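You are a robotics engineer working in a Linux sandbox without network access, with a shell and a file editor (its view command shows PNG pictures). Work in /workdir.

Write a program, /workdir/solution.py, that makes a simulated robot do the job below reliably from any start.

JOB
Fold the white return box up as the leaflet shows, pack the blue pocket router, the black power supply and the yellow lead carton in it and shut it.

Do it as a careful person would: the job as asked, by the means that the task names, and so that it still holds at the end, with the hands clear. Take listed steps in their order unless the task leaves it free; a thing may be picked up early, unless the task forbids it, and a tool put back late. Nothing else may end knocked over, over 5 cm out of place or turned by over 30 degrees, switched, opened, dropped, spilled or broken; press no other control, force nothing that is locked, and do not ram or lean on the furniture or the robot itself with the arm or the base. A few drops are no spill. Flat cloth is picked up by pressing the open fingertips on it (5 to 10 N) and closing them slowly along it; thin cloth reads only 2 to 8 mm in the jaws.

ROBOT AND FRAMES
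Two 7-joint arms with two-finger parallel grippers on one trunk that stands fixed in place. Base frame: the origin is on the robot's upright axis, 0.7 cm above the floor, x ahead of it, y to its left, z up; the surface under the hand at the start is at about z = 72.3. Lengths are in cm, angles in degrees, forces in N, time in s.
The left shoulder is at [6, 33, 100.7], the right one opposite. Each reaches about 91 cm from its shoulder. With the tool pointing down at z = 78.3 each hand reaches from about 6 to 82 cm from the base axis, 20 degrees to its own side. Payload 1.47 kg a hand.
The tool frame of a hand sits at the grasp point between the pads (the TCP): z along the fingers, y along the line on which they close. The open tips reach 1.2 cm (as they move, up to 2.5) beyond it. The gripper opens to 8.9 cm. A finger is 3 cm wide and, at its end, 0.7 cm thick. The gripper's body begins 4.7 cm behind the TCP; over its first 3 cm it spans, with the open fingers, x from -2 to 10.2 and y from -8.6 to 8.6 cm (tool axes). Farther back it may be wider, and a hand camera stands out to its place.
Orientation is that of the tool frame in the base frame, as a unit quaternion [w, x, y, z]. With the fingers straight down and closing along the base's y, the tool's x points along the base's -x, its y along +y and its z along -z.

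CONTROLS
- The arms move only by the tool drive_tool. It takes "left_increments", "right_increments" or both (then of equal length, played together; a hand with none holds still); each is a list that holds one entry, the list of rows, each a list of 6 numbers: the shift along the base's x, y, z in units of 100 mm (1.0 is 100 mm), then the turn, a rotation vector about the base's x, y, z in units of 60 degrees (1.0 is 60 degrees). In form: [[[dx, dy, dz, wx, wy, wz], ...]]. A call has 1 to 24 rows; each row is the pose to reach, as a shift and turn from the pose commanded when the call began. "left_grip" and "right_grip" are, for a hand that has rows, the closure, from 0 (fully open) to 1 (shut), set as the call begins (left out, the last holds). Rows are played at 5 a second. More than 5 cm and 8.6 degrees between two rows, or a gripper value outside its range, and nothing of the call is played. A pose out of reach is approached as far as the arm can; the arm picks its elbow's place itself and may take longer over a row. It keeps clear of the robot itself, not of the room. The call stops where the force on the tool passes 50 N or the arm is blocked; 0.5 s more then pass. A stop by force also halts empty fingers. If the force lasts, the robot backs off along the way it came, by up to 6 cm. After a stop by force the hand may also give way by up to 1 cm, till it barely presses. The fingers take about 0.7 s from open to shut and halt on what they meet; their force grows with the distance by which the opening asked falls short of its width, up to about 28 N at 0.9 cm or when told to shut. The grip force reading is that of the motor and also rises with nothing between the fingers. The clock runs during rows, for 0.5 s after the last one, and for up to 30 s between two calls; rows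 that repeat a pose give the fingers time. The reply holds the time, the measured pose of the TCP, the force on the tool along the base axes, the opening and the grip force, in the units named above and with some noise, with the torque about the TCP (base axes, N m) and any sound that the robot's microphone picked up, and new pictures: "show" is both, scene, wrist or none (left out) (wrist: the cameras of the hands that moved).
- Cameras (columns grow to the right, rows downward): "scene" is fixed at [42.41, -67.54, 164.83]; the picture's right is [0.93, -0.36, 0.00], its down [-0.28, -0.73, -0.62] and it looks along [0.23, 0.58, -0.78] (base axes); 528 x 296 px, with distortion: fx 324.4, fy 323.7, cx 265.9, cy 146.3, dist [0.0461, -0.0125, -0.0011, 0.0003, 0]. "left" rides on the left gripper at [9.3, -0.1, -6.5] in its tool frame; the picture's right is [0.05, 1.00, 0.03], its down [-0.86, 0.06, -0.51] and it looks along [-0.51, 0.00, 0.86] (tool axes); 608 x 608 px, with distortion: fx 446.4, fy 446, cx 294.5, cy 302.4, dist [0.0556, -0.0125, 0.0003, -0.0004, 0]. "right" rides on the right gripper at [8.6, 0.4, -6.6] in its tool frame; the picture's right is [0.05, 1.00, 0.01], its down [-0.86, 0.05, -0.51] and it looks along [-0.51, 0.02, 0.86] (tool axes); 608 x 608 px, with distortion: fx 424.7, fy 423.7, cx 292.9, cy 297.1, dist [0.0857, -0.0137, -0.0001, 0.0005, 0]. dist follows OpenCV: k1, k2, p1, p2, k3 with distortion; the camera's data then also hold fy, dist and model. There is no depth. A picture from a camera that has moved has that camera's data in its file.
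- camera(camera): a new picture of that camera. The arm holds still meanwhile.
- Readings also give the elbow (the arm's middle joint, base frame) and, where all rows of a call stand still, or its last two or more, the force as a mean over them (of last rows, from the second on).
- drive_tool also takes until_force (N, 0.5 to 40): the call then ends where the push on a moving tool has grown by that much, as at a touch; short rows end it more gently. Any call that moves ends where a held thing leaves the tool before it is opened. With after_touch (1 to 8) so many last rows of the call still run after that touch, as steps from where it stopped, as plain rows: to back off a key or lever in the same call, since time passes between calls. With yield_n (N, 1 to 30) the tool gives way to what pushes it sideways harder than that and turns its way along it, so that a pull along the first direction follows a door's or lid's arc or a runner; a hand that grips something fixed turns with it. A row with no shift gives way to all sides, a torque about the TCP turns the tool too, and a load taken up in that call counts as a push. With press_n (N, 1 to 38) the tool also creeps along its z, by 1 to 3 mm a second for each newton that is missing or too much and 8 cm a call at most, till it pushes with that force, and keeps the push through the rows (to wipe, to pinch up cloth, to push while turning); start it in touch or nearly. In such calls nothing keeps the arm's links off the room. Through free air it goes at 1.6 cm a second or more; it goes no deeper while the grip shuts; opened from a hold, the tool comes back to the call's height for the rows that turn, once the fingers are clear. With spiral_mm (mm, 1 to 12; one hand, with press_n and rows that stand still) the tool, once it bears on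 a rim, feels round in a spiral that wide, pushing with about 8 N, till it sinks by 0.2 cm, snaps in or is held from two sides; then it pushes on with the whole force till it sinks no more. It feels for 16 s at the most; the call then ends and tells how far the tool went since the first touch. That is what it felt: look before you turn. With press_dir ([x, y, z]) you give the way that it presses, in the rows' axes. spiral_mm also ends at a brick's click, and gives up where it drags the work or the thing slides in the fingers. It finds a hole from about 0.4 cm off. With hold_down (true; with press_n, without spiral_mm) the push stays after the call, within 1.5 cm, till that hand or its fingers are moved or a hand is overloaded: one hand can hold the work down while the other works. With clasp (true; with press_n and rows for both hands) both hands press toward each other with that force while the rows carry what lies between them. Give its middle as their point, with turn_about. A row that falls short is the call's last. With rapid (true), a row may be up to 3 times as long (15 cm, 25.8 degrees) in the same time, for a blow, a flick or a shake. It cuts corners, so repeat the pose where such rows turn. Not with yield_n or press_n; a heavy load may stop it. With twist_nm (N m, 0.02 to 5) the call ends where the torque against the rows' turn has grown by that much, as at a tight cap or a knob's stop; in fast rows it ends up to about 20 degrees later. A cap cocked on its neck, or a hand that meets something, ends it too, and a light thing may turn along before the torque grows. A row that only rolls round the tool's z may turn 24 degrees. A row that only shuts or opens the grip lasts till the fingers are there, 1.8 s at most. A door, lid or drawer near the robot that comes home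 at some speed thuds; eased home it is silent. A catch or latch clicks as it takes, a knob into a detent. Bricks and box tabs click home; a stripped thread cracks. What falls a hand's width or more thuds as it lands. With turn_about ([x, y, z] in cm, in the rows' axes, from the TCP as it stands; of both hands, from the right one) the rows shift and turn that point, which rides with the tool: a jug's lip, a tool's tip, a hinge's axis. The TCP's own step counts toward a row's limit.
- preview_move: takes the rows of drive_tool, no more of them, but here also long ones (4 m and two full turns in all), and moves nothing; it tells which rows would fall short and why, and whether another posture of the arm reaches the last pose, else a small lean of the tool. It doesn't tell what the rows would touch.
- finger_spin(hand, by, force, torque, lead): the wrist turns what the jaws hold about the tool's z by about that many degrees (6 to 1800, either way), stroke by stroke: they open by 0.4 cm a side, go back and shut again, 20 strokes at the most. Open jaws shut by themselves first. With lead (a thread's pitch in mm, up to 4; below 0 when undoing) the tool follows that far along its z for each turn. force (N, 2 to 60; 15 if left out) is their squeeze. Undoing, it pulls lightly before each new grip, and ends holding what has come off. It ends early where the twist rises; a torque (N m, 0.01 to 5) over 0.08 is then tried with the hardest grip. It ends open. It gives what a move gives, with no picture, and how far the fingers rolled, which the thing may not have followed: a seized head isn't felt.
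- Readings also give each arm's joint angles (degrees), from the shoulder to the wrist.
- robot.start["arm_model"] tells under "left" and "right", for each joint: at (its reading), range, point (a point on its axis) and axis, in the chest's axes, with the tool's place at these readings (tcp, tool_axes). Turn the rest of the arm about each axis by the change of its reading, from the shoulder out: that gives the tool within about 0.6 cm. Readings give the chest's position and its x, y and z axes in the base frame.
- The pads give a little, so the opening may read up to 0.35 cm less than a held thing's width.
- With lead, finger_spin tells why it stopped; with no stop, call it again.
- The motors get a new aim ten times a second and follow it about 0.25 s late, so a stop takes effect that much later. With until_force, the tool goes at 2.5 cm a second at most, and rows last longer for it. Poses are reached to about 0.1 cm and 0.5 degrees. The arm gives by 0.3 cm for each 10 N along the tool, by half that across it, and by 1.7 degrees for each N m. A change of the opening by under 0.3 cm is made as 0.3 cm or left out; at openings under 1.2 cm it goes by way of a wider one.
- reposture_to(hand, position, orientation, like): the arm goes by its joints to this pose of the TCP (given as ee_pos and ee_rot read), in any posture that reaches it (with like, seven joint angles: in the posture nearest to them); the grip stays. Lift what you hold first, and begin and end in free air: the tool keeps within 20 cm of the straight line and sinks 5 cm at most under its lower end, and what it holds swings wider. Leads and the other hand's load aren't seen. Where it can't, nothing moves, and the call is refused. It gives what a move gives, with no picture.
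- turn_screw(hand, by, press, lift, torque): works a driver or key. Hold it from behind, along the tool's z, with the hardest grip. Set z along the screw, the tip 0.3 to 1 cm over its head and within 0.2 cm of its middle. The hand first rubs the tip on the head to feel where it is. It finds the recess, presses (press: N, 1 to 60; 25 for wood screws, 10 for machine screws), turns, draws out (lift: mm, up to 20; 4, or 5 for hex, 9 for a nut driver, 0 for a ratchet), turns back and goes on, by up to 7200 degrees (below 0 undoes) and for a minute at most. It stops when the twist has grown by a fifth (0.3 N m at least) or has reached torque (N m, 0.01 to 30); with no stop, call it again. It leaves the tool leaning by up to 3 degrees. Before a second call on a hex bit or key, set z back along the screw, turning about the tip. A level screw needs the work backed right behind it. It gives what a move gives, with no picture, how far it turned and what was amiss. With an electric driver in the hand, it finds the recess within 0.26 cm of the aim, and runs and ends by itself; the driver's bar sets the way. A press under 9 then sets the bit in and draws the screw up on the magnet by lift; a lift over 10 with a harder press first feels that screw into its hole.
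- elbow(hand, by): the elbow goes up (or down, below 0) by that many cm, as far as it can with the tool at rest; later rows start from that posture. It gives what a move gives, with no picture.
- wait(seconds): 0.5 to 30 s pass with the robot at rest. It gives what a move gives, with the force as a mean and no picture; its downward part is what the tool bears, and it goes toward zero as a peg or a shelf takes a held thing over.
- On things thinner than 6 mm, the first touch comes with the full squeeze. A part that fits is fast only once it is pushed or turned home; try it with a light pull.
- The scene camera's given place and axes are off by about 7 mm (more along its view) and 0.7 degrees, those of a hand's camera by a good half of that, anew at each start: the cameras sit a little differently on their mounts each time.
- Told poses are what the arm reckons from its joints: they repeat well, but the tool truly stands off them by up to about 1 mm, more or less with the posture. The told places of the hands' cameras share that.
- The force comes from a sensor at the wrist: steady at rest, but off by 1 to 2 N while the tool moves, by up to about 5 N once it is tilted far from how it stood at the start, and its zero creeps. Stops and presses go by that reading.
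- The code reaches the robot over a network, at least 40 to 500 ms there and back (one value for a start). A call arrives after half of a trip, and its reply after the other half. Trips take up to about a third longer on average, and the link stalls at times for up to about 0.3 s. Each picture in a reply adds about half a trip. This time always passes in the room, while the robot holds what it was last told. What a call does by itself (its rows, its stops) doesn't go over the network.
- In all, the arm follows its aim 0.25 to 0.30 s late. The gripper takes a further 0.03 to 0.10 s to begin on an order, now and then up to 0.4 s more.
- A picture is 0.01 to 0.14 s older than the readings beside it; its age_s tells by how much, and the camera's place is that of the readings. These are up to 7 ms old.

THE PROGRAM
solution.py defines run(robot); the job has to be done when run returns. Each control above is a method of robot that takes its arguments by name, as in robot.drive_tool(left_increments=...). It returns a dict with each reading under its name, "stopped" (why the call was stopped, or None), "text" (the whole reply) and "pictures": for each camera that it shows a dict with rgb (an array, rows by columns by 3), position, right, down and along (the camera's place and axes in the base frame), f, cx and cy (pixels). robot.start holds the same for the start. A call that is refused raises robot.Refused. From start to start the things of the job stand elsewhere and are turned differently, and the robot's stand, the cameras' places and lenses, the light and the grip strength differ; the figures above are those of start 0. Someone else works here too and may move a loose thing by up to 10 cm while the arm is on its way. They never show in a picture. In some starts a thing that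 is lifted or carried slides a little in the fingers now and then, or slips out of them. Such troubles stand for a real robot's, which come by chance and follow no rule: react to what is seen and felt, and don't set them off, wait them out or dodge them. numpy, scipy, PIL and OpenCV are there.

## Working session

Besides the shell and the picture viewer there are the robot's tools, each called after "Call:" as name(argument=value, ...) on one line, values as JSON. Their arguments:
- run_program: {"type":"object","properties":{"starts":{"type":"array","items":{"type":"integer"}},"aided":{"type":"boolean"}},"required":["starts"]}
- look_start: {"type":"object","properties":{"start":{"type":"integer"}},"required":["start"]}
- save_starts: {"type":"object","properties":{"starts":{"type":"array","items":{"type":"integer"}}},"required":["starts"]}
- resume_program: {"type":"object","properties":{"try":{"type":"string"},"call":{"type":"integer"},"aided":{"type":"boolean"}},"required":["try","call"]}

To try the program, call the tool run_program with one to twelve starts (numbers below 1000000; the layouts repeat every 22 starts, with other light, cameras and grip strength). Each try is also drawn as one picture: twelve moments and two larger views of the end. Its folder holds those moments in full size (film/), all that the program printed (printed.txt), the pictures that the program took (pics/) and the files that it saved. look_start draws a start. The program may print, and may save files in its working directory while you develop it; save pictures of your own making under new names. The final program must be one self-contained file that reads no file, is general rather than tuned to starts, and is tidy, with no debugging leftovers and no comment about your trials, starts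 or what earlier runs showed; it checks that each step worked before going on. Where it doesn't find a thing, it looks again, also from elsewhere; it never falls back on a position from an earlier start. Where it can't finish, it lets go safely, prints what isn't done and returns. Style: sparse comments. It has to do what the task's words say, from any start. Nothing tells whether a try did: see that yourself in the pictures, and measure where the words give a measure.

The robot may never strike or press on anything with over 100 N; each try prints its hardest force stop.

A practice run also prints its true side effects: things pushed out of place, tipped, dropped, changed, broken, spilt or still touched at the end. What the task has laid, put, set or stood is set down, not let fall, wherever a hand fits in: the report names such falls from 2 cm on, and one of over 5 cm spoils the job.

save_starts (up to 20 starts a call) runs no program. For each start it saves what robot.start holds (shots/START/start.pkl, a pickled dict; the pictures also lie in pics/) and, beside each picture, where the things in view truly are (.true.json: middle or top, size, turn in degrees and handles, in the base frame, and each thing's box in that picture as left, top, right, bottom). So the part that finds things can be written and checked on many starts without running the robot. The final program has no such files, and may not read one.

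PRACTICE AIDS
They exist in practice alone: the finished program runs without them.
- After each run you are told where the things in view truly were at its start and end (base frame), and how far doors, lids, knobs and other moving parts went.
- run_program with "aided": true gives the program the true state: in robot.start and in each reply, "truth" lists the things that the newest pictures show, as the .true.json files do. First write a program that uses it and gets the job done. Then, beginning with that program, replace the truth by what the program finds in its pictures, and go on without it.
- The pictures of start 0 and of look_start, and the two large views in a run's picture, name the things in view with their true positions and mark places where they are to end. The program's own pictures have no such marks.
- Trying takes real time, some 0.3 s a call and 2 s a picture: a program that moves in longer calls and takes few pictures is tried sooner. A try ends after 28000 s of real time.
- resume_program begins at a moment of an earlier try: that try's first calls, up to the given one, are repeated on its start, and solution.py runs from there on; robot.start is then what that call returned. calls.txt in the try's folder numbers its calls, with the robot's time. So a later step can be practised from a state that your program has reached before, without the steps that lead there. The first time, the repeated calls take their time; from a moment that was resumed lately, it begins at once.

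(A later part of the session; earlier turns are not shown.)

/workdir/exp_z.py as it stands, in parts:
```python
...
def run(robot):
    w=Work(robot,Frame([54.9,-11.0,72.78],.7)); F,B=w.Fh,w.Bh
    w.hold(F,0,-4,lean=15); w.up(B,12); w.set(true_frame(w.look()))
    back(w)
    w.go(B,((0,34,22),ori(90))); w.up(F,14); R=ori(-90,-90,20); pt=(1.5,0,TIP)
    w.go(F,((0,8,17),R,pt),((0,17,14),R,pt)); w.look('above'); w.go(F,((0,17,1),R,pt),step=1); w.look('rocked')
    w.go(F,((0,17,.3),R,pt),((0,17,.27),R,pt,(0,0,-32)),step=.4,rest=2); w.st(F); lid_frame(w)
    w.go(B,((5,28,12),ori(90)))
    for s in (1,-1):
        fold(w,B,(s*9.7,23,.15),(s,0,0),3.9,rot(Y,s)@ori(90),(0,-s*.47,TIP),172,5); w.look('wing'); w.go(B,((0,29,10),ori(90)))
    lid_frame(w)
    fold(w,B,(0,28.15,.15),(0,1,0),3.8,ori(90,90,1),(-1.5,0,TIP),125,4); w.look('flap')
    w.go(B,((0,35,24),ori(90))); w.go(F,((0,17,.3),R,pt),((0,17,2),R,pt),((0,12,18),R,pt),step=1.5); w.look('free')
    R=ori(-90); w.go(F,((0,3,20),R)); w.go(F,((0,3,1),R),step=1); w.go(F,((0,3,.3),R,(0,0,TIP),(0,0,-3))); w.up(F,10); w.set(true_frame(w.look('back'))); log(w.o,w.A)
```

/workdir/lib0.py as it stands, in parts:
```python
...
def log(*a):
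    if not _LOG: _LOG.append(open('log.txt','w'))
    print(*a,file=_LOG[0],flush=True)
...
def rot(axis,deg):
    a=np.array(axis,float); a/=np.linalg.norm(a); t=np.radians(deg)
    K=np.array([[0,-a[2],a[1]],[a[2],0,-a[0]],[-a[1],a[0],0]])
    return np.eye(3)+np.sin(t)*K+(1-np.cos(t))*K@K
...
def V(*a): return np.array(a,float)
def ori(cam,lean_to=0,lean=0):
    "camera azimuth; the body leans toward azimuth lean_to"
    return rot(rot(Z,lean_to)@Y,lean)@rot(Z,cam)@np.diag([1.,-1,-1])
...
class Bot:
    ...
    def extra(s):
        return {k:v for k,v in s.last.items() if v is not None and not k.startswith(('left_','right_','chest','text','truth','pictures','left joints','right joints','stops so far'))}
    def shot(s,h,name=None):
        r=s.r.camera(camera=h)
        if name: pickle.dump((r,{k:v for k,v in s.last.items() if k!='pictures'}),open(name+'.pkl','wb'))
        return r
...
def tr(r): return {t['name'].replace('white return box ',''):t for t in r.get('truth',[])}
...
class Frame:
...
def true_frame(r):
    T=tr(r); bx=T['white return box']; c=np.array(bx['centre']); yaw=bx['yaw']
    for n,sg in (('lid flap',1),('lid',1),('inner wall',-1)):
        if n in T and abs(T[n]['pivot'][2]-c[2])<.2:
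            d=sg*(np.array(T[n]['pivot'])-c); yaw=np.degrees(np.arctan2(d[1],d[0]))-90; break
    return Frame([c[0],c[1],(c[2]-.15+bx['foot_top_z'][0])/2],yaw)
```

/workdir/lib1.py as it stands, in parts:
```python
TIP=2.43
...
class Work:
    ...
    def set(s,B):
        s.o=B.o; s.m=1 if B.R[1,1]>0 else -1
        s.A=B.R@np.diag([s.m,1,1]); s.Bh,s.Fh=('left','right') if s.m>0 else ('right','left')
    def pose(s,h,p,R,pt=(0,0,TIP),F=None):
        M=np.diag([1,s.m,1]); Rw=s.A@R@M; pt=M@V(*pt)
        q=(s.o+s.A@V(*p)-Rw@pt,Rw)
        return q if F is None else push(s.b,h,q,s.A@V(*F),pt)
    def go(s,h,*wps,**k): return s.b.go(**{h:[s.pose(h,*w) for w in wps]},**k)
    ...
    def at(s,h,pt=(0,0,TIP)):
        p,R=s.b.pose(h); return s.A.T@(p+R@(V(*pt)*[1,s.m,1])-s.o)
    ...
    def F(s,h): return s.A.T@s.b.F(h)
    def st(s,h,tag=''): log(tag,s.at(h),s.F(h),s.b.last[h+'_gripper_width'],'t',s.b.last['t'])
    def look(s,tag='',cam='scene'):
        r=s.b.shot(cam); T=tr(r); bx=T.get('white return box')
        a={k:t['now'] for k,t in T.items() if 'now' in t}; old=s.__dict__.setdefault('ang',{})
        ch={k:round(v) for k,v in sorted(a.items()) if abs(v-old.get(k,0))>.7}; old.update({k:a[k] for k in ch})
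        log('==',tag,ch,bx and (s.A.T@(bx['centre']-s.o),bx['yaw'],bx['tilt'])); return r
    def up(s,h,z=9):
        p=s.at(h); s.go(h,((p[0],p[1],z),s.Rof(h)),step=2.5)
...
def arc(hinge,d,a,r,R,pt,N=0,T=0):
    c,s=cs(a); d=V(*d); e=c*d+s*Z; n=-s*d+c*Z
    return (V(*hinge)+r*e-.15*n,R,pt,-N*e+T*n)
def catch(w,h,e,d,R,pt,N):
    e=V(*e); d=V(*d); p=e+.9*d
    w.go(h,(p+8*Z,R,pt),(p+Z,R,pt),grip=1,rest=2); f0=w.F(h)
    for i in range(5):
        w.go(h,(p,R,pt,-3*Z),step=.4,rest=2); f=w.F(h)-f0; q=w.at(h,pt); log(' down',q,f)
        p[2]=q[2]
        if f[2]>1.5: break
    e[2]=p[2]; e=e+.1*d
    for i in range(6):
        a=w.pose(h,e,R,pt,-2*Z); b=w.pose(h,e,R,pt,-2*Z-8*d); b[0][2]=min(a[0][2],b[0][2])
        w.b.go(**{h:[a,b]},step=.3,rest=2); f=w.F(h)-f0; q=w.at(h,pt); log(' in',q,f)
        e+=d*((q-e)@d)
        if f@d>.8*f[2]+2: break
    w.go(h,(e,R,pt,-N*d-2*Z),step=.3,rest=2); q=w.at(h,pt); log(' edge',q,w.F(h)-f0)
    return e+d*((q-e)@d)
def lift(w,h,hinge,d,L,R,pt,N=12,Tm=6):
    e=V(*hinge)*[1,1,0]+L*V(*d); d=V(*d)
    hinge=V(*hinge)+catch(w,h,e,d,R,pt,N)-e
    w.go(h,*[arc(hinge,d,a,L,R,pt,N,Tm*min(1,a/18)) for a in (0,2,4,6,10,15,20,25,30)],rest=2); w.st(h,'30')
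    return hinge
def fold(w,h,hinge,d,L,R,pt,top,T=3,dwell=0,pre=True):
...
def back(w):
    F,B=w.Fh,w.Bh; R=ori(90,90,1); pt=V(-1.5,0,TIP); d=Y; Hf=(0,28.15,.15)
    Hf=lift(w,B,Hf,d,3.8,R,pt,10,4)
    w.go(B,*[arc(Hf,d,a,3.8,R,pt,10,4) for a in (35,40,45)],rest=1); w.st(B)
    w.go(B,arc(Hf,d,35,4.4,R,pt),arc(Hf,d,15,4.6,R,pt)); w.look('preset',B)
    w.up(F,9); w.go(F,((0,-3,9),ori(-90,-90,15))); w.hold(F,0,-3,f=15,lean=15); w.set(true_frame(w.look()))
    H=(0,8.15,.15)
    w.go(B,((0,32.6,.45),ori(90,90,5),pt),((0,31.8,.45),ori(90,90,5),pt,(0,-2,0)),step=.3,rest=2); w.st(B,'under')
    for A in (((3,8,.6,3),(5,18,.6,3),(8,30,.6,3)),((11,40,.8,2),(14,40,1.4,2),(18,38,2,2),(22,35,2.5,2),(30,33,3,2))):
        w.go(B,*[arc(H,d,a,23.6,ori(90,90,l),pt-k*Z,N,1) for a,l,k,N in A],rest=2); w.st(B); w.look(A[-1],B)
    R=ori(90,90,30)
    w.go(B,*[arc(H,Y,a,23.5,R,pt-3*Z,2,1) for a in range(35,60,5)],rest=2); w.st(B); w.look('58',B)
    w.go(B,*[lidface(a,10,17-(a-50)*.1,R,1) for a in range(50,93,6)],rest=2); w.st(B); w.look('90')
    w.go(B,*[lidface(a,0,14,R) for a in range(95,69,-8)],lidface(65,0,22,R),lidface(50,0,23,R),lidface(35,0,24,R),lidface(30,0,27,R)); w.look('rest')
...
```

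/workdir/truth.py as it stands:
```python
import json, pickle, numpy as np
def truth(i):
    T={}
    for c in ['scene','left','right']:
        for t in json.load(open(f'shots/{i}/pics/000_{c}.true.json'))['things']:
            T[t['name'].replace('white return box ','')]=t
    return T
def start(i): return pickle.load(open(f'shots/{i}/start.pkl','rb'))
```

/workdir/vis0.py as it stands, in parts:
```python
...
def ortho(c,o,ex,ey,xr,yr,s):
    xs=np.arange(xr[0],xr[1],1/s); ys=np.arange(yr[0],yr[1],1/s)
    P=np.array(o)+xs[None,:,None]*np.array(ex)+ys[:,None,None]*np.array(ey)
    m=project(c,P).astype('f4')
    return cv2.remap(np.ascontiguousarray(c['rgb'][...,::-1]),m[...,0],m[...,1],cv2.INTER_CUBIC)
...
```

```bash
cd /workdir && for r in 021 027 031; do echo $r; grep -E "^(edge|30 )" runs/${r}_start7/log.txt | sed 's/  */ /g'; done; sed -n '/^def lift/,/^def fold/p' runs/027_start7/solution.py; sed -n 112,128p runs/035_start7/calls.txt | cut -c1-200
```

```text
021
edge [15.35 -1.06 0.16] [12.36 -0.44 0.28] 0.0 t 24.0
30 [14.61 -1.1 2.4 ] [10.88 -1.27 0.91] 0.0 t 27.1
edge [-15.31 -1.11 -0. ] [-12.33 -1.24 -0.34] 0.0 t 63.2
30 [-14.47 -1.11 2.56] [-11.23 -2.52 1.73] 0.0 t 66.3
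edge [ 0.07 -19.64 0.06] [ 0.54 -13.59 1.73] 0.0 t 167.7
027
edge [14.07 22.04 0.08] [12.36 0.5 -0.14] 0.0 t 257.0
30 [13.45 22.08 2.04] [11.65 0.64 0.49] 0.0 t 260.0
edge [-14.2 22.06 0.06] [-14.33 1.12 3.28] 0.0 t 278.4
30 [-13.46 22.17 1.94] [-10.83 0.8 -0.1 ] 0.0 t 281.5
edge [-0.05 33.52 -0.01] [-1.88 12.81 2.05] 0.0 t 299.7
30 [-0.03 33.01 1.92] [-0.7 12.67 0.97] 0.0 t 302.8
031
edge [-0.14 33.52 0.12] [-1.02 8.25 0.42] 0.0 t 250.5
edge [13.44 22.86 0.3 ] [2.4 0.69 4.81] 0.0 t 310.2
30 [12.58 22.82 1.6 ] [-0.12 0.04 -0.4 ] 0.0 t 314.1
edge [-13.34 22.82 0.46] [-0.11 -0.29 -0.6 ] 0.0 t 333.2
30 [-12.73 22.9 2.53] [-0.05 -0.22 -0.37] 0.0 t 336.3
edge [-0.11 33.55 0.07] [-0.35 13.69 -0.26] 0.0 t 355.7
30 [-0.11 32.92 2.15] [-2.21 13.17 2.29] 0.0 t 358.8
def lift(w,h,hinge,d,L,R,pt,N=12,Tm=6):
    e=V(*hinge)*[1,1,0]+L*V(*d); d=V(*d)
    w.go(h,(e+.8*d+8*Z,R,pt),(e+.8*d+Z,R,pt),grip=1)
    w.go(h,(e+.6*d,R,pt,-Z),(e,R,pt,-Z),(e,R,pt,-N*d-.5*Z),step=.3,rest=2); w.st(h,'edge')
    w.go(h,*[arc(hinge,d,a,L,R,pt,N,Tm*min(1,a/18)) for a in (0,2,4,6,10,15,20,25,30)],rest=2); w.st(h,'30')
def fold(w,h,hinge,d,L,R,pt,top,T=3,dwell=0):
112 246.9 s drive_tool
113 250.4 s drive_tool
114 250.7 s camera
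115 253.0 s drive_tool
116 255.1 s drive_tool
117 256.5 s drive_tool
118 258.0 s drive_tool
119 259.5 s drive_tool
120 261.0 s drive_tool
121 263.4 s drive_tool
122 265.0 s drive_tool
123 268.1 s drive_tool
124 269.9 s drive_tool
125 271.1 s drive_tool
126 271.5 s camera
127 273.5 s drive_tool
128 275.6 s drive_tool
```

```bash
cd /workdir && cp exp.py exp_z.py && cat > exp.py <<'E'
def run(robot):
    w=Work(robot,Frame([54.5,-10.0,72.78],1)); F,B=w.Fh,w.Bh
    fr=true_frame(w.look()); fr.o[2]=72.78; w.set(fr); log(w.o,w.A)
    for hinge,d,L,R,pt in (((0,28.15,.15),Y,3.8,ori(90,90,1),V(-1.5,0,TIP)),((9.7,23,.15),X,3.9,rot(Y,1)@ori(90),V(0,-.47,TIP)),((-9.7,23,.15),-X,3.9,rot(Y,-1)@ori(90),V(0,.47,TIP))):
        h=B; e=V(*hinge)*[1,1,0]+L*d; p=e+1.5*d
        w.go(h,(p+8*Z,R,pt),(p+Z,R,pt),grip=1,rest=2); f0=w.F(h)
        for z in (0,-.15,-.3,-.45):
            w.go(h,(p+z*Z,R,pt),step=.4,rest=2); log(' down',z,w.at(h,pt),w.F(h)-f0)
        for k in (1,.5,0,-.3,-.6):
            w.go(h,(e+k*d+z*Z,R,pt),step=.3,rest=2); log(' in',k,w.at(h,pt),w.F(h)-f0)
        q=w.at(h,pt); hinge=V(*hinge)+q-e
        w.go(h,(q,R,pt,-12*d-4*Z),step=.3,rest=2); log(' edge',w.at(h,pt),w.F(h)-f0)
        w.go(h,*[arc(hinge,d,a,L,R,pt,12,4*min(1,a/18)) for a in (0,2,4,6,10,15,20,25,30)],rest=2); w.st(h,'30')
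        w.go(h,arc(hinge,d,25,L+1,R,pt),(p+8*Z,R,pt),((0,30,10),R,pt))
E
cat lib0.py am.py lib1.py exp.py > solution.py
```

```text
(no output)
```

Call:
resume_program(try="035_start7", call=114, aided=true)

```text
start 7: the program ran to its end; ended at 327 s after 40 calls; force stops 0; side effects: return box lid is still touched; picture: runs/036_start7/film.png
truly, at the start (base frame, cm): white return box middle [55.1, -11.3, 72.9], turned 3.0 degrees; blue pocket router middle [51.0, -36.8, 73.8], turned 72.0 degrees; white return box inside top [55.1, -11.1, 73.1], turned 3.0 degrees; black power supply middle [58.2, 32.3, 73.9], turned -36.0 degrees; yellow lead carton middle [66.0, -35.7, 73.9], turned 14.0 degrees; white return box left lid wing middle [42.6, 8.9, 72.9], turned to 0.0 degrees (shut 90.0, open 0.0); white return box lid middle [54.1, 9.2, 72.9], turned to 0.0 degrees (shut 90.0, open 0.0); white return box left back ear middle [42.1, -1.5, 72.9], turned to 0.0 degrees (shut 90.0, open 0.0); white return box back wall middle [54.6, -0.8, 72.9], turned to -0.0 degrees (shut 90.0, open 0.0); white return box lid flap middle [53.6, 18.7, 72.9], turned to 0.0 degrees (shut 90.0, open 0.0); white return box left side middle [42.6, -12.0, 72.9], turned to 0.0 degrees (shut 90.0, open 0.0); white return box right lid wing middle [65.6, 10.1, 72.9], turned to 0.0 degrees (shut 90.0, open 0.0); white return box right back ear middle [67.1, -0.2, 72.9], turned to 0.0 degrees (shut 90.0, open 0.0); white return box left front ear middle [43.2, -22.7, 72.9], turned to -0.0 degrees (shut 90.0, open 0.0); white return box inner wall middle [55.9, -27.1, 72.9], turned to 0.0 degrees (shut 90.0, open 0.0); white return box wall top middle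 [55.8, -24.5, 72.9], turned to -0.0 degrees (shut 90.0, open 0.0)
truly, at the end (base frame, cm): white return box middle [54.5, -10.0, 73.0], turned 1.0 degrees; blue pocket router middle [51.0, -36.8, 73.8], turned 72.0 degrees; white return box inside top [54.5, -9.9, 73.1], turned 1.0 degrees; yellow lead carton middle [66.0, -35.7, 73.9], turned 14.0 degrees; white return box lid middle [54.0, 10.5, 72.9], turned to 0.1 degrees (shut 90.0, open 0.0); white return box back wall middle [54.2, 0.5, 72.9], turned to -0.1 degrees (shut 90.0, open 0.0); white return box right back ear middle [61.8, -1.8, 75.3], turned to 83.8 degrees (shut 90.0, open 0.0); white return box left back ear middle [46.8, -2.1, 75.3], turned to 83.6 degrees (shut 90.0, open 0.0); white return box lid flap middle [53.8, 20.0, 73.2], turned to 6.6 degrees (shut 90.0, open 0.0); white return box right lid wing middle [65.5, 11.1, 73.2], turned to 7.5 degrees (shut 90.0, open 0.0); white return box left lid wing middle [42.5, 10.5, 73.0], turned to 0.1 degrees (shut 90.0, open 0.0); white return box right side middle [64.6, -9.8, 75.3], turned to 90.1 degrees (shut 90.0, open 0.0); white return box left side middle [44.3, -10.3, 75.3], turned to 90.0 degrees (shut 90.0, open 0.0); white return box inner wall middle [54.7, -17.5, 75.3], turned to 86.9 degrees (shut 90.0, open 0.0); white return box wall top middle [54.7, -17.9, 77.6], turned to 92.2 degrees (shut 90.0, open 0.0); white return box front wall middle [54.7, -18.2, 75.3], turned to 89.4 degrees (shut 90.0, open 0.0)
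truly, parts that move: white return box left lid wing turns from 90 (shut) to 0 (open) degrees: 0 at the start, 0 to 0.1 on the way, 0.1 at the end; white return box lid turns from 90 (shut) to 0 (open) degrees: 0 at the start, 0 to 0.1 on the way, 0.1 at the end; white return box left back ear turns from 90 (shut) to 0 (open) degrees: 0 at the start, 0 to 83.7 on the way, 83.6 at the end; white return box back wall turns from 90 (shut) to 0 (open) degrees: -0 at the start, -0.1 to -0 on the way, -0.1 at the end; white return box lid flap turns from 90 (shut) to 0 (open) degrees: 0 at the start, 0 to 24 on the way, 6.6 at the end; white return box left side turns from 90 (shut) to 0 (open) degrees: 0 at the start, 0 to 90 on the way, 90 at the end; white return box right lid wing turns from 90 (shut) to 0 (open) degrees: 0 at the start, 0 to 24.8 on the way, 7.5 at the end; white return box right back ear turns from 90 (shut) to 0 (open) degrees: 0 at the start, 0 to 83.8 on the way, 83.8 at the end
```

```bash
cd /workdir && ./L
```

```text
runs/036_start7
== {fr wall: 89, inner wall: 87, L bk ear: 84, L side: 90, R bk ear: 84, R side: 90, wall top: 92} (([0. , 0. , 0.22]), 1.0, 0)
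[ 54.5 -10. 72.78] [[ 1. -0.01 0. ]
 [ 0.01 1. 0. ]
 [ 0. 0. 1. ]]
 down 0 [ 0.02 33.4 0.06] [-1.23 0.04 3.1 ]
 down -0.15 [ 0.02 33.41 0.05] [-2.39 0.52 6.04]
 down -0.3 [ 0.03 33.4 0.05] [-4.44 0.8 10.36]
 down -0.45 [ 0.03 33.4 0.04] [-5.56 0.92 12.68]
 in 1 [ 0.06 33.39 0.02] [-4.89 5.87 12.95]
 in 0.5 [ 0.22 32.97 0.02] [-2.26 6.54 12.08]
 in 0 [ 0.26 32.4 0.03] [-1.24 6.32 11.22]
 in -0.3 [ 0.29 32.08 0.01] [-1.47 6.39 11.32]
 in -0.6 [ 0.31 32.06 -0.01] [-1.23 10.29 11.72]
 edge [ 0.31 32.06 -0.01] [-2.08 12.37 9.18]
30 [ 0.28 33.21 1.61] [ 1.22 13.1 -0.39] 0.0 t 273.1
 down 0 [15.04 22.96 0.06] [-0.08 0.2 2.58]
 down -0.15 [15.04 22.95 0.05] [-1.96 1.02 6.43]
 down -0.3 [15.04 22.95 0.05] [-3.19 1.46 8.25]
 down -0.45 [15.04 22.95 0.05] [-4.25 1.82 9.88]
 in 1 [14.97 22.96 0. ] [ 3.82 -0.23 7.44]
 in 0.5 [14.51 22.99 0.02] [4. 0.13 7.67]
 in 0 [14. 22.96 0.01] [3.9 0.38 7.77]
 in -0.3 [13.73 22.99 0.01] [ 5.4 -0.24 7.21]
 in -0.6 [13.64 22.98 0.03] [10.21 -0.71 5.25]
 edge [13.6 22.98 0.02] [12.93 0.39 7.47]
30 [13.44 23.09 1.62] [13.73 0.65 0.38] 0.0 t 297.9
 down 0 [-15.09 23.04 -0.13] [-0.24 0.45 0.5 ]
 down -0.15 [-15.15 23.04 -0.19] [-0.41 0.36 0.59]
 down -0.3 [-15.08 22.96 -0.37] [-0.49 0.33 0.51]
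 down -0.45 [-15.08 23.05 -0.52] [-0.16 0.13 0.73]
 in 1 [-14.77 23. -0.56] [-4.3 0.18 2.47]
 in 0.5 [-14.76 23.01 -0.56] [-12.83 -0.15 6.21]
 in 0 [-14.76 23.03 -0.56] [-21.63 -0.89 10.67]
 in -0.3 [-14.75 23.03 -0.57] [-25.74 -0.46 12.87]
 in -0.6 [-14.75 23.04 -0.58] [-32.14 -0.52 16.05]
 edge [-14.76 23.03 -0.58] [-15.83 -0.57 7.37]
30 [-13.95 22.93 1.48] [-0.13 -0.09 -0.37] 0.0 t 323.9
154 326.5 s drive_tool
```

```bash
cd /workdir
cat > /tmp/t.py <<'E'
import sys; sys.path.insert(0,'/workdir')
from truth import *; from vis0 import *
ims=[]
for i in range(22):
    s=start(i); T=truth(i); z=T['white return box']['centre'][2]-.15
    c=s['pictures']['scene']
    im=ortho(c,[0,0,z],[0,-1,0],[-1,0,0],(-65,65),(-105,-15),2.9)
    f=lambda x,y:(int((65-y)*2.9),int((105-x)*2.9))
    for x in (30,40,50,60,70,80): cv2.line(im,f(x,65),f(x,61),(0,0,255)); cv2.line(im,f(x,-65),f(x,-61),(0,0,255)); cv2.putText(im,str(x),f(x,61),0,.3,(0,255,255))
    for y in (33,-33): cv2.circle(im,f(6,y),int(72.5*2.9),(0,255,0))
    for n,t in T.items():
        if n.split()[0] in('blue','black','yellow'): cv2.circle(im,f(*t['centre'][:2]),3,(255,0,255),-1)
    cv2.putText(im,str(i),(170,255),0,.7,(0,0,255),2)
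    ims.append(im)
    if i==0: print(list(T))
while len(ims)%4: ims.append(ims[0]*0)
cv2.imwrite('v/a.png',np.vstack([np.hstack(ims[k:k+4]) for k in range(0,24,4)]))
E
python3 /tmp/t.py
```

```text
['white return box', 'blue pocket router', 'inside', 'black power supply', 'yellow lead carton', 'right lid wing', 'right front ear', 'right back ear', 'right side', 'lid', 'lid flap', 'front wall', 'wall top', 'back wall', 'inner wall', 'left lid wing']
```

View /workdir/v/a.png

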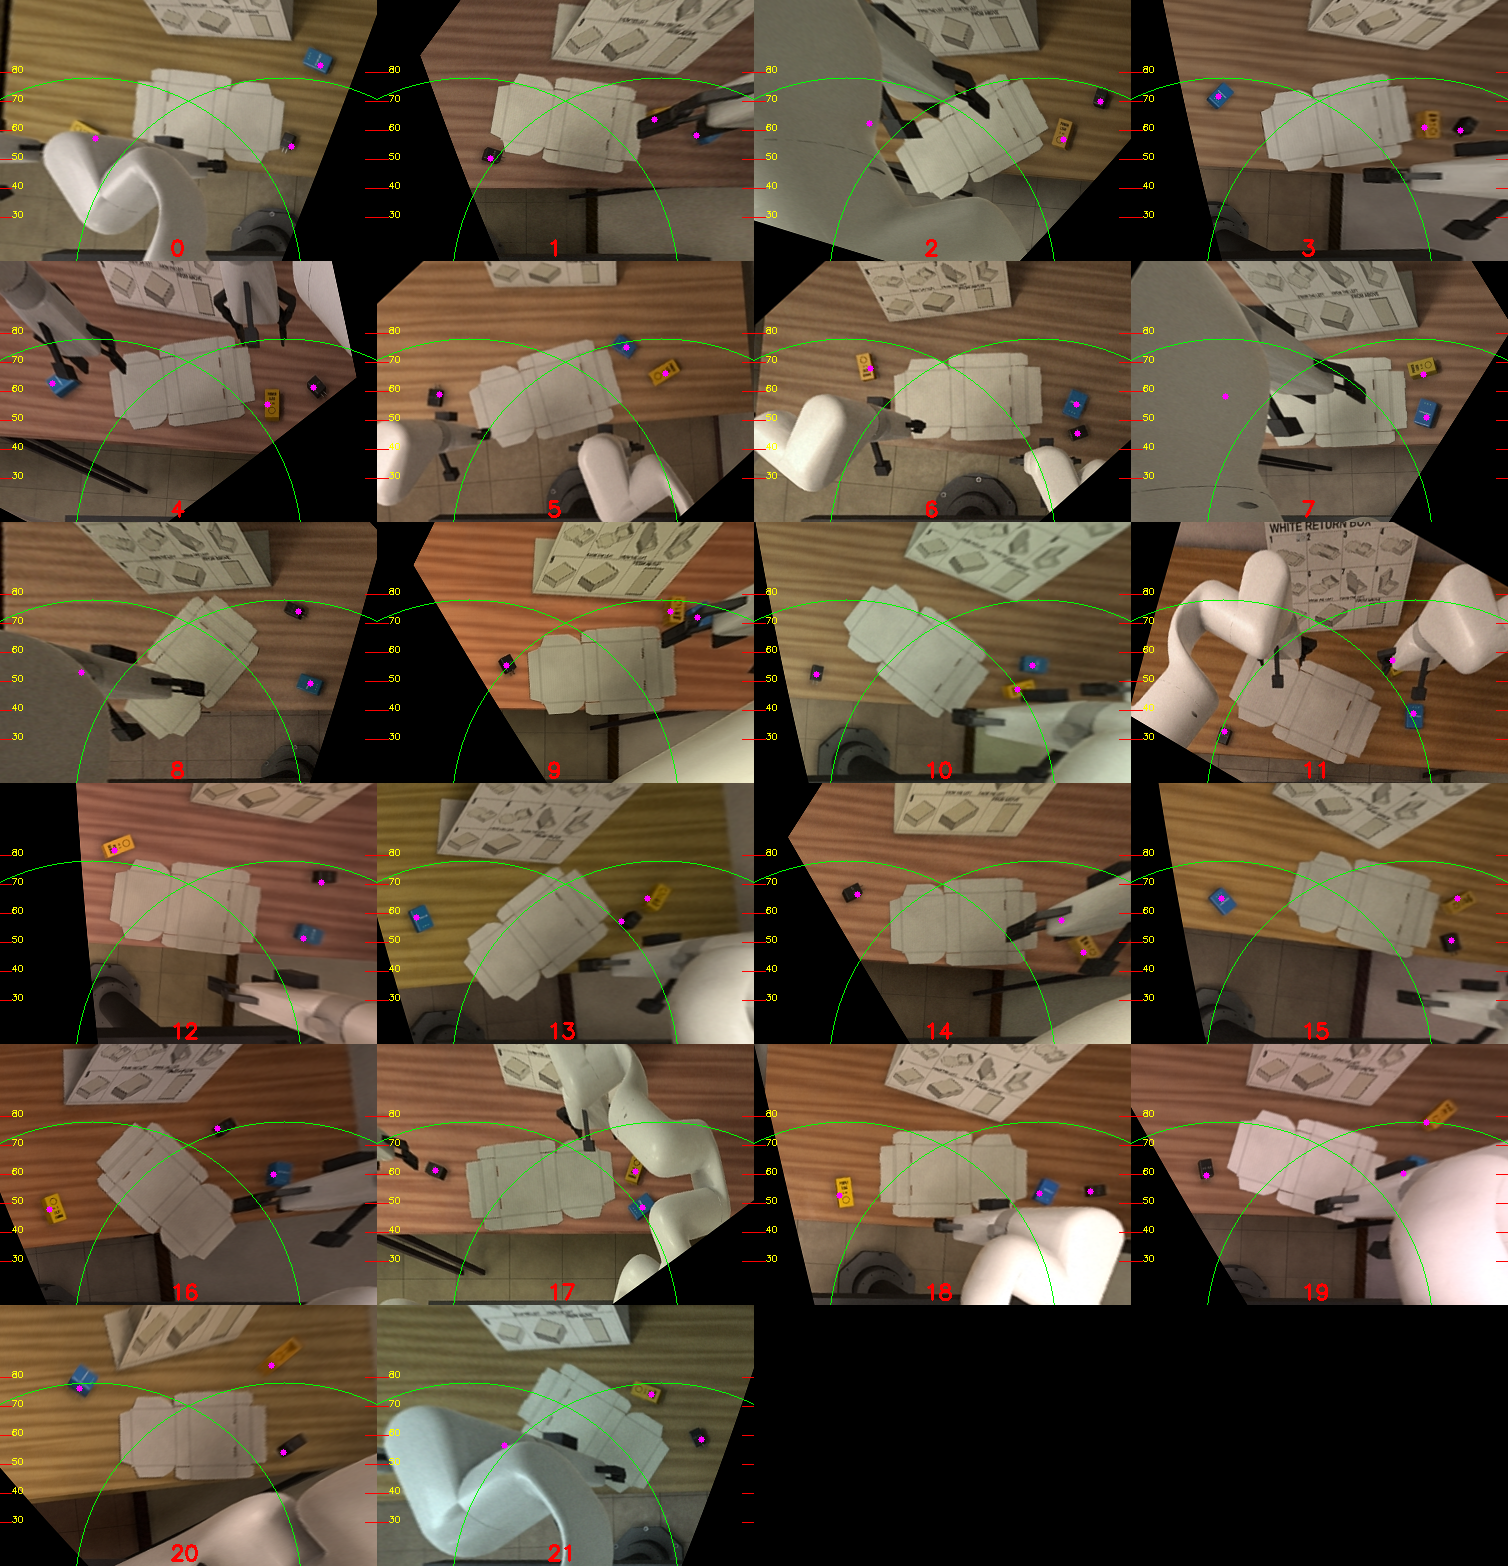

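```bash
cd /workdir
python3 - <<'E'
s=open('lib1.py').read()
a=s.index('def catch('); b=s.index('def fold(')
s=s[:a]+'''def catch(w,h,e,d,R,pt,N):
    e=V(*e); d=V(*d); p=e+.7*d
    w.go(h,(p+8*Z,R,pt),(p+Z,R,pt),grip=1,rest=2); f0=w.F(h)
    for z in (-.2,-.4,-.6):
        w.go(h,(p+z*Z,R,pt),step=.4,rest=2); f=w.F(h)-f0; q=w.at(h,pt); log(' down',q,f)
        if f[2]>3: break
    e[2]=q[2]; e=e+.1*d
    for i in range(4):
        a=w.pose(h,e,R,pt,-5*Z-2.5*d); b=w.pose(h,e,R,pt,-5*Z-11*d); b[0][2]=min(a[0][2],b[0][2])
        w.b.go(**{h:[a,b]},step=.3,rest=2); f=w.F(h)-f0; q=w.at(h,pt); log(' in',q,f)
        e+=d*((q-e)@d)
        if f@d>.6*f[2]+2.5: break
    w.go(h,(e,R,pt,-(N+1)*d-3*Z),step=.3,rest=2); q=w.at(h,pt); log(' edge',q,w.F(h)-f0)
    return e+d*((q-e)@d)
def lift(w,h,hinge,d,L,R,pt,N=12,Tm=6):
    e=V(*hinge)*[1,1,0]+L*V(*d); d=V(*d)
    hinge=V(*hinge)+catch(w,h,e,d,R,pt,N)-e
    w.go(h,*[arc(hinge,d,a,L,R,pt,N,Tm*min(1,a/18)) for a in (0,2,4,6,10,15,20,25,30,35)],rest=2); w.st(h,'30')
    return hinge
'''+s[b:]
s=s.replace("for a in (35,40,45)]","for a in (40,45,50)]").replace("F,B=w.Fh,w.Bh; R=ori(90,90,1); pt=V(-1.5,0,TIP); d=Y","F,B=w.Fh,w.Bh; R=ori(90,90,-1); pt=V(-1.5,0,TIP); d=Y")
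open('lib1.py','w').write(s)
s=open('exp_z.py').read()
s=s.replace("rot(Y,s)@","rot(Y,-s)@").replace("Frame([54.9,-11.0,72.78],.7)","Frame([54.5,-10.0,72.78],1)")
a=s.index("    w.up(B,12)"); b=s.index("    back(w)")
open('exp.py','w').write(s[:a]+s[b:])
E
cat lib0.py am.py lib1.py exp.py > solution.py
```

```text
(no output)
```

Call:
resume_program(try="035_start7", call=114, aided=true)

```text
start 7: the program ran to its end; ended at 394 s after 77 calls; force stops 0; side effects: none; picture: runs/037_start7/film.png
truly, at the start (base frame, cm): white return box middle [55.1, -11.3, 72.9], turned 3.0 degrees; blue pocket router middle [51.0, -36.8, 73.8], turned 72.0 degrees; white return box inside top [55.1, -11.1, 73.1], turned 3.0 degrees; black power supply middle [58.2, 32.3, 73.9], turned -36.0 degrees; yellow lead carton middle [66.0, -35.7, 73.9], turned 14.0 degrees; white return box left lid wing middle [42.6, 8.9, 72.9], turned to 0.0 degrees (shut 90.0, open 0.0); white return box lid middle [54.1, 9.2, 72.9], turned to 0.0 degrees (shut 90.0, open 0.0); white return box left back ear middle [42.1, -1.5, 72.9], turned to 0.0 degrees (shut 90.0, open 0.0); white return box back wall middle [54.6, -0.8, 72.9], turned to -0.0 degrees (shut 90.0, open 0.0); white return box lid flap middle [53.6, 18.7, 72.9], turned to 0.0 degrees (shut 90.0, open 0.0); white return box left side middle [42.6, -12.0, 72.9], turned to 0.0 degrees (shut 90.0, open 0.0); white return box right lid wing middle [65.6, 10.1, 72.9], turned to 0.0 degrees (shut 90.0, open 0.0); white return box right back ear middle [67.1, -0.2, 72.9], turned to 0.0 degrees (shut 90.0, open 0.0); white return box left front ear middle [43.2, -22.7, 72.9], turned to -0.0 degrees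 (shut 90.0, open 0.0); white return box inner wall middle [55.9, -27.1, 72.9], turned to 0.0 degrees (shut 90.0, open 0.0); white return box wall top middle [55.8, -24.5, 72.9], turned to -0.0 degrees (shut 90.0, open 0.0)
truly, at the end (base frame, cm): white return box middle [53.9, -10.5, 72.9], turned 1.0 degrees; blue pocket router middle [51.0, -36.8, 73.8], turned 72.0 degrees; white return box inside top [53.9, -10.3, 73.1], turned 1.0 degrees; black power supply middle [58.2, 32.3, 73.9], turned -36.0 degrees; yellow lead carton middle [66.0, -35.7, 73.9], turned 14.0 degrees; white return box right back ear middle [61.3, -2.2, 75.3], turned to 83.7 degrees (shut 90.0, open 0.0); white return box left back ear middle [46.3, -2.5, 75.3], turned to 83.6 degrees (shut 90.0, open 0.0); white return box wall top middle [54.1, -18.3, 77.6], turned to 92.2 degrees (shut 90.0, open 0.0); white return box back wall middle [53.7, 0.0, 73.0], turned to 0.0 degrees (shut 90.0, open 0.0); white return box right side middle [64.1, -10.3, 75.3], turned to 90.1 degrees (shut 90.0, open 0.0); white return box left side middle [43.8, -10.7, 75.3], turned to 90.0 degrees (shut 90.0, open 0.0); white return box inner wall middle [54.1, -18.0, 75.3], turned to 86.9 degrees (shut 90.0, open 0.0); white return box front wall middle [54.1, -18.7, 75.3], turned to 89.4 degrees (shut 90.0, open 0.0); white return box lid middle [53.5, 10.0, 73.0], turned to -0.0 degrees (shut 90.0, open 0.0); white return box right lid wing middle [63.1, 10.5, 74.8], turned to 94.0 degrees (shut 90.0, open 0.0); white return box left lid wing middle [42.0, 10.1, 73.0], turned to 0.2 degrees (shut 90.0, open 0.0)
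truly, parts that move: white return box left lid wing turns from 90 (shut) to 0 (open) degrees: 0 at the start, 0 to 0.2 on the way, 0.2 at the end; white return box lid turns from 90 (shut) to 0 (open) degrees: 0 at the start, 0 to 0.1 on the way, -0 at the end; white return box left back ear turns from 90 (shut) to 0 (open) degrees: 0 at the start, 0 to 83.7 on the way, 83.6 at the end; white return box back wall turns from 90 (shut) to 0 (open) degrees: -0 at the start, -0.1 to -0 on the way, 0 at the end; white return box lid flap turns from 90 (shut) to 0 (open) degrees: 0 at the start, 0 to 130.1 on the way, 67.8 at the end; white return box left side turns from 90 (shut) to 0 (open) degrees: 0 at the start, 0 to 90 on the way, 90 at the end; white return box right lid wing turns from 90 (shut) to 0 (open) degrees: 0 at the start, 0 to 172 on the way, 94 at the end; white return box right back ear turns from 90 (shut) to 0 (open) degrees: 0 at the start, 0 to 83.8 on the way, 83.7 at the end
```

```bash
cd /workdir && ./L
```

```text
runs/037_start7
 down [ 0.01 32.62 0.03] [-2.36 0.8 6.34]
 in [ 0.02 32.07 0.01] [-0.85 11.31 8.66]
 edge [ 0.01 32.07 0. ] [-0.63 11.61 5.69]
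30 [-0.15 32.17 2.07] [ 0.06 0.03 -0.28] 0.0 t 262.3
 [-0.18 31.55 2.69] [ 0.1 -0. -0.6] 0.0 t 264.2
== preset {fr wall: 89, L bk ear: 84, L side: 90, R bk ear: 84, R side: 90, wall top: 92} (([0. , 0. , 0.22]), 1.0, 0)
== {} (([-0.41, -0.39, 0.12]), 1.0, 0)
under [ 0.01 33.2 0.34] [ 0.05 0.18 -0.36] 0.0 t 278.1
 [ 0.03 32.28 2.01] [-0.02 -0.25 -0.51] 0.0 t 280.4
== (8, 30, 0.6, 3) {inner wall: 87} (([0. , 0. , 0.12]), 1.0, 0)
 [-0.03 28.18 8.41] [-0.07 -0.19 -0.27] 0.0 t 283.5
== (30, 33, 3, 2) {L fr ear: 90, R fr ear: 90} (([0. , 0. , 0.12]), 1.0, 0)
 [-0.09 21.42 15.9 ] [ 0.13 -0.07 -0.43] 0.0 t 286.4
== 58 {} (([0. , 0. , 0.12]), 1.0, 0)
 [-0.07 6.49 17.57] [ 0.23 -0.2 -0.54] 0.0 t 289.8
== 90 {} (([0. , 0. , 0.12]), 1.0, 0)
== rest {} (([0. , 0. , 0.12]), 1.0, 0)
== above {} (([-0.1 , 0. , 0.12]), 1.0, 0)
== rocked {} (([-0.1 , 0. , 0.12]), 1.0, 0)
 [ 0.06 18.45 0.76] [ 0.4 0.05 31.53] 0.0 t 308.0
== {} (([-0.1 , 0. , 0.12]), 1.0, 0)
== {} (([-0.1 , 0. , 0.12]), 1.0, 0)
[ 54.01 -10.4 72.78] 1.1457628381751022
 down [14.31 23.01 -0. ] [-1.75 0.16 3.96]
 in [13.7 23.02 0.02] [11.82 0.21 5.6 ]
 edge [13.67 23.02 0.02] [12.9 -0.08 4.13]
30 [13.39 23.09 2.16] [12.23 0.32 1.52] 0.0 t 322.9
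90 [10.34 23.04 3.45] [ 4.03 -0.25 4.5 ] 0.0 t 328.5
top [ 7.1 23.06 0.68] [0.79 0.52 6.89] 0.0 t 331.6
== pressed {R lid wing: 172} (([-0.01, -0. , 0.22]), 1.0, 0)
== wing {R lid wing: 94} (([-0.01, -0. , 0.22]), 1.0, 0)
 down [-14.33 23.07 -0.32] [-0.15 -0.03 0.22]
 down [-14.36 23.02 -0.45] [-0.06 -0.04 0.82]
 down [-14.34 23.03 -0.45] [-3.14 0.47 5.55]
 in [-14.15 22.98 -0.45] [-22.04 1.03 17.5 ]
 edge [-14.14 22.98 -0.45] [-13.89 -0.3 5.11]
30 [-13.07 22.95 2.01] [-0. -0.08 -0.3 ] 0.0 t 353.0
90 [-10.61 23.01 2.99] [-0.12 -0.32 -0.28] 0.0 t 357.7
top [-7.64 23.09 0.29] [-1.81 1.16 7.61] 0.0 t 360.8
== pressed {} (([-0.01, -0. , 0.22]), 1.0, 0)
== wing {} (([-0.01, -0. , 0.22]), 1.0, 0)
== {} (([-0.01, -0. , 0.22]), 1.0, 0)
== {} (([-0.01, -0. , 0.22]), 1.0, 0)
[ 54.01 -10.4 72.78] 1.1457628381751022
90 [ 0.05 29.42 3.96] [-5.92 2.91 15.39] 0.0 t 373.1
top [ 0.04 27.24 3.17] [-1.89 -4.91 10.66] 0.0 t 375.2
== pressed {lid flap: 127} (([-0.01, -0. , 0.22]), 1.0, 0)
== flap {lid flap: 68} (([-0.01, -0. , 0.22]), 1.0, 0)
== free {} (([-0.11, -0.1 , 0.22]), 1.0, 0)
== bk {} (([-0.11, -0.1 , 0.12]), 1.0, 0)
[ 53.9 -10.5 72.78] [[ 1. -0.02 0. ]
 [ 0.02 1. 0. ]
 [ 0. 0. 1. ]]
191 394.0 s camera
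```

```bash
cd /workdir && cp exp.py exp_z.py && cat > exp.py <<'E'
def run(robot):
    w=Work(robot,Frame([54.5,-10.0,72.78],1)); F,B=w.Fh,w.Bh; h=B; d=Y; L=3.8
    for name,R,pt in (('x-1',ori(90,90,-1),V(-1.5,0,TIP)),('x+1',ori(90,90,1),V(-1.5,0,TIP)),('y0',ori(0,90,0),V(0,.47,TIP)),('y+3',ori(0,90,3),V(0,.47,TIP))):
        log(name); e=V(0,31.95,0)
        hinge=V(0,28.15,.15)+catch(w,h,e,d,R,pt,10)-e
        for a in (0,2,4,7,10,14):
            w.go(h,arc(hinge,d,a,L,R,pt,10,6*min(1,a/18)),rest=2); log(a,w.at(h,pt),w.F(h),tr(w.b.shot('scene')).get('lid flap',{}).get('now'))
        w.go(h,arc(hinge,d,10,L+1,R,pt),(e+d+4*Z,R,pt))
E
cat lib0.py am.py lib1.py exp.py > solution.py
```

```text
(no output)
```

Call:
resume_program(try="035_start7", call=114, aided=true)

```text
start 7: the program ran to its end; ended at 346 s after 71 calls; force stops 0; side effects: return box lid is still touched; picture: runs/038_start7/film.png
truly, at the start (base frame, cm): white return box middle [55.1, -11.3, 72.9], turned 3.0 degrees; blue pocket router middle [51.0, -36.8, 73.8], turned 72.0 degrees; white return box inside top [55.1, -11.1, 73.1], turned 3.0 degrees; black power supply middle [58.2, 32.3, 73.9], turned -36.0 degrees; yellow lead carton middle [66.0, -35.7, 73.9], turned 14.0 degrees; white return box left lid wing middle [42.6, 8.9, 72.9], turned to 0.0 degrees (shut 90.0, open 0.0); white return box lid middle [54.1, 9.2, 72.9], turned to 0.0 degrees (shut 90.0, open 0.0); white return box left back ear middle [42.1, -1.5, 72.9], turned to 0.0 degrees (shut 90.0, open 0.0); white return box back wall middle [54.6, -0.8, 72.9], turned to -0.0 degrees (shut 90.0, open 0.0); white return box lid flap middle [53.6, 18.7, 72.9], turned to 0.0 degrees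 (shut 90.0, open 0.0); white return box left side middle [42.6, -12.0, 72.9], turned to 0.0 degrees (shut 90.0, open 0.0); white return box right lid wing middle [65.6, 10.1, 72.9], turned to 0.0 degrees (shut 90.0, open 0.0); white return box right back ear middle [67.1, -0.2, 72.9], turned to 0.0 degrees (shut 90.0, open 0.0); white return box left front ear middle [43.2, -22.7, 72.9], turned to -0.0 degrees (shut 90.0, open 0.0); white return box inner wall middle [55.9, -27.1, 72.9], turned to 0.0 degrees (shut 90.0, open 0.0); white return box wall top middle [55.8, -24.5, 72.9], turned to -0.0 degrees (shut 90.0, open 0.0)
truly, at the end (base frame, cm): white return box middle [54.5, -10.1, 73.0], turned 1.0 degrees; blue pocket router middle [51.0, -36.8, 73.8], turned 72.0 degrees; white return box inside top [54.5, -9.9, 73.1], turned 1.0 degrees; black power supply middle [58.2, 32.3, 73.9], turned -36.0 degrees; yellow lead carton middle [66.0, -35.7, 73.9], turned 14.0 degrees; white return box lid middle [54.2, 10.5, 72.9], turned to 0.0 degrees (shut 90.0, open 0.0); white return box lid flap middle [54.1, 20.0, 72.9], turned to 0.0 degrees (shut 90.0, open 0.0); white return box back wall middle [54.3, 0.5, 72.9], turned to -0.0 degrees (shut 90.0, open 0.0); white return box right back ear middle [61.9, -1.8, 75.3], turned to 83.8 degrees (shut 90.0, open 0.0); white return box left back ear middle [46.8, -2.0, 75.3], turned to 83.6 degrees (shut 90.0, open 0.0); white return box right lid wing middle [65.7, 10.9, 73.0], turned to 0.1 degrees (shut 90.0, open 0.0); white return box left lid wing middle [42.7, 10.6, 73.0], turned to 0.1 degrees (shut 90.0, open 0.0); white return box right side middle [64.6, -9.9, 75.3], turned to 90.1 degrees (shut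 90.0, open 0.0); white return box left side middle [44.3, -10.2, 75.3], turned to 90.0 degrees (shut 90.0, open 0.0); white return box inner wall middle [54.6, -17.5, 75.3], turned to 86.9 degrees (shut 90.0, open 0.0); white return box wall top middle [54.6, -17.9, 77.6], turned to 92.2 degrees (shut 90.0, open 0.0)
truly, parts that move: white return box left lid wing turns from 90 (shut) to 0 (open) degrees: 0 at the start, 0 to 0.1 on the way, 0.1 at the end; white return box lid turns from 90 (shut) to 0 (open) degrees: 0 at the start, 0 to 0 on the way, 0 at the end; white return box left back ear turns from 90 (shut) to 0 (open) degrees: 0 at the start, 0 to 83.7 on the way, 83.6 at the end; white return box back wall turns from 90 (shut) to 0 (open) degrees: -0 at the start, -0 to -0 on the way, -0 at the end; white return box lid flap turns from 90 (shut) to 0 (open) degrees: 0 at the start, 0 to 11.8 on the way, 0 at the end; white return box left side turns from 90 (shut) to 0 (open) degrees: 0 at the start, 0 to 90 on the way, 90 at the end; white return box right lid wing turns from 90 (shut) to 0 (open) degrees: 0 at the start, 0 to 0.1 on the way, 0.1 at the end; white return box right back ear turns from 90 (shut) to 0 (open) degrees: 0 at the start, 0 to 83.8 on the way, 83.8 at the end
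```

```bash
cd /workdir && ./L
```

```text
runs/038_start7
x-1
 down [ 0.01 32.62 0.03] [-2.37 0.81 6.35]
 in [ 0.01 32.07 0.01] [-0.97 11.2 8.57]
 edge [ 0.01 32.07 0. ] [-0.76 11.53 5.66]
0 [ 0.01 32.07 0.01] [-0.42 10.04 2.96] 0.0
2 [ 0.01 32.07 0. ] [ 0.15 10.25 -0.42] 0.1
4 [ 0. 32.02 0.08] [ 0.24 10.25 -1.2 ] 1.2
7 [-0.01 32.05 0.37] [ 0.65 9.81 -1.7 ] 5.1
10 [-0.03 32.02 0.54] [ 0.77 9.89 -1.89] 7.7
14 [ 0.01 31.96 0.81] [-0.14 10.47 -2.54] 11.8
x+1
 down [ 0.01 32.56 0.06] [-3.57 0.79 8.02]
 in [ 0.01 32.05 0.03] [-0.82 11.53 8.16]
 edge [ 0.02 32.04 0.03] [-0.75 11.95 5.48]
0 [ 0.01 32.04 0.03] [-0.47 11.08 1.87] 0.0
2 [ 0.01 32.04 0.03] [ 0.33 10.96 -0.36] 0.0
4 [-0. 32.05 0.14] [ 0.54 10.9 -0.93] 1.9
7 [-0.01 32. 0.38] [ 0.76 10.46 -1.61] 5.4
10 [-0.02 32. 0.57] [ 0.36 10.67 -1.83] 8.2
14 [-0.01 31.94 0.79] [-0.19 11.23 -2.18] 11.5
y0
 down [ 0. 32.63 0.02] [-2.66 0.59 6.41]
 in [ 0.02 32.13 0.01] [-2.59 12.62 11.28]
 edge [ 0.02 32.13 0.01] [-1.56 11.67 7.47]
0 [ 0.02 32.13 0.03] [ 0.02 10.09 2.93] 0.1
2 [ 0.01 32.11 0.02] [ 0.13 10.17 -0.13] 0.1
4 [ 0.01 32.11 0.1 ] [-0.61 9.52 -0.67] 1.2
7 [-0. 32.07 0.36] [ 0.14 9.98 -0.97] 5.3
10 [-0. 32.06 0.54] [ 0.3 9.88 -1.55] 7.9
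14 [ 0. 32.01 0.8 ] [ 0.65 9.93 -1.95] 11.8
y+3
 down [ 0. 32.61 0.05] [-2.9 0.81 7.54]
 in [ 0.18 31.51 0.29] [-0.82 5.87 12.23]
 in [ 0.17 31.05 0.3 ] [-0.5 6.9 13.14]
 in [ 0.2 30.64 0.34] [-0.94 6.84 13.3 ]
 in [ 0.19 30.22 0.32] [-0.53 6.75 13.46]
 edge [ 0.14 29.63 0.33] [-0.2 5.06 9.75]
0 [ 0.1 29. 0.35] [-0.85 3.31 6.72] 0.0
2 [ 0.1 28.91 0.35] [0.42 1.69 3.33] 0.0
4 [-0.04 28.78 0.38] [0.2 0.15 0.54] 0.0
7 [-0.03 28.76 0.58] [-0.09 -0.01 -0.51] 0.0
10 [ 0.02 28.7 0.81] [-0.11 0.09 -0.48] 0.0
14 [ 0.02 28.64 1.07] [-0.07 -0.33 -0.36] 0.0
185 345.7 s drive_tool
```

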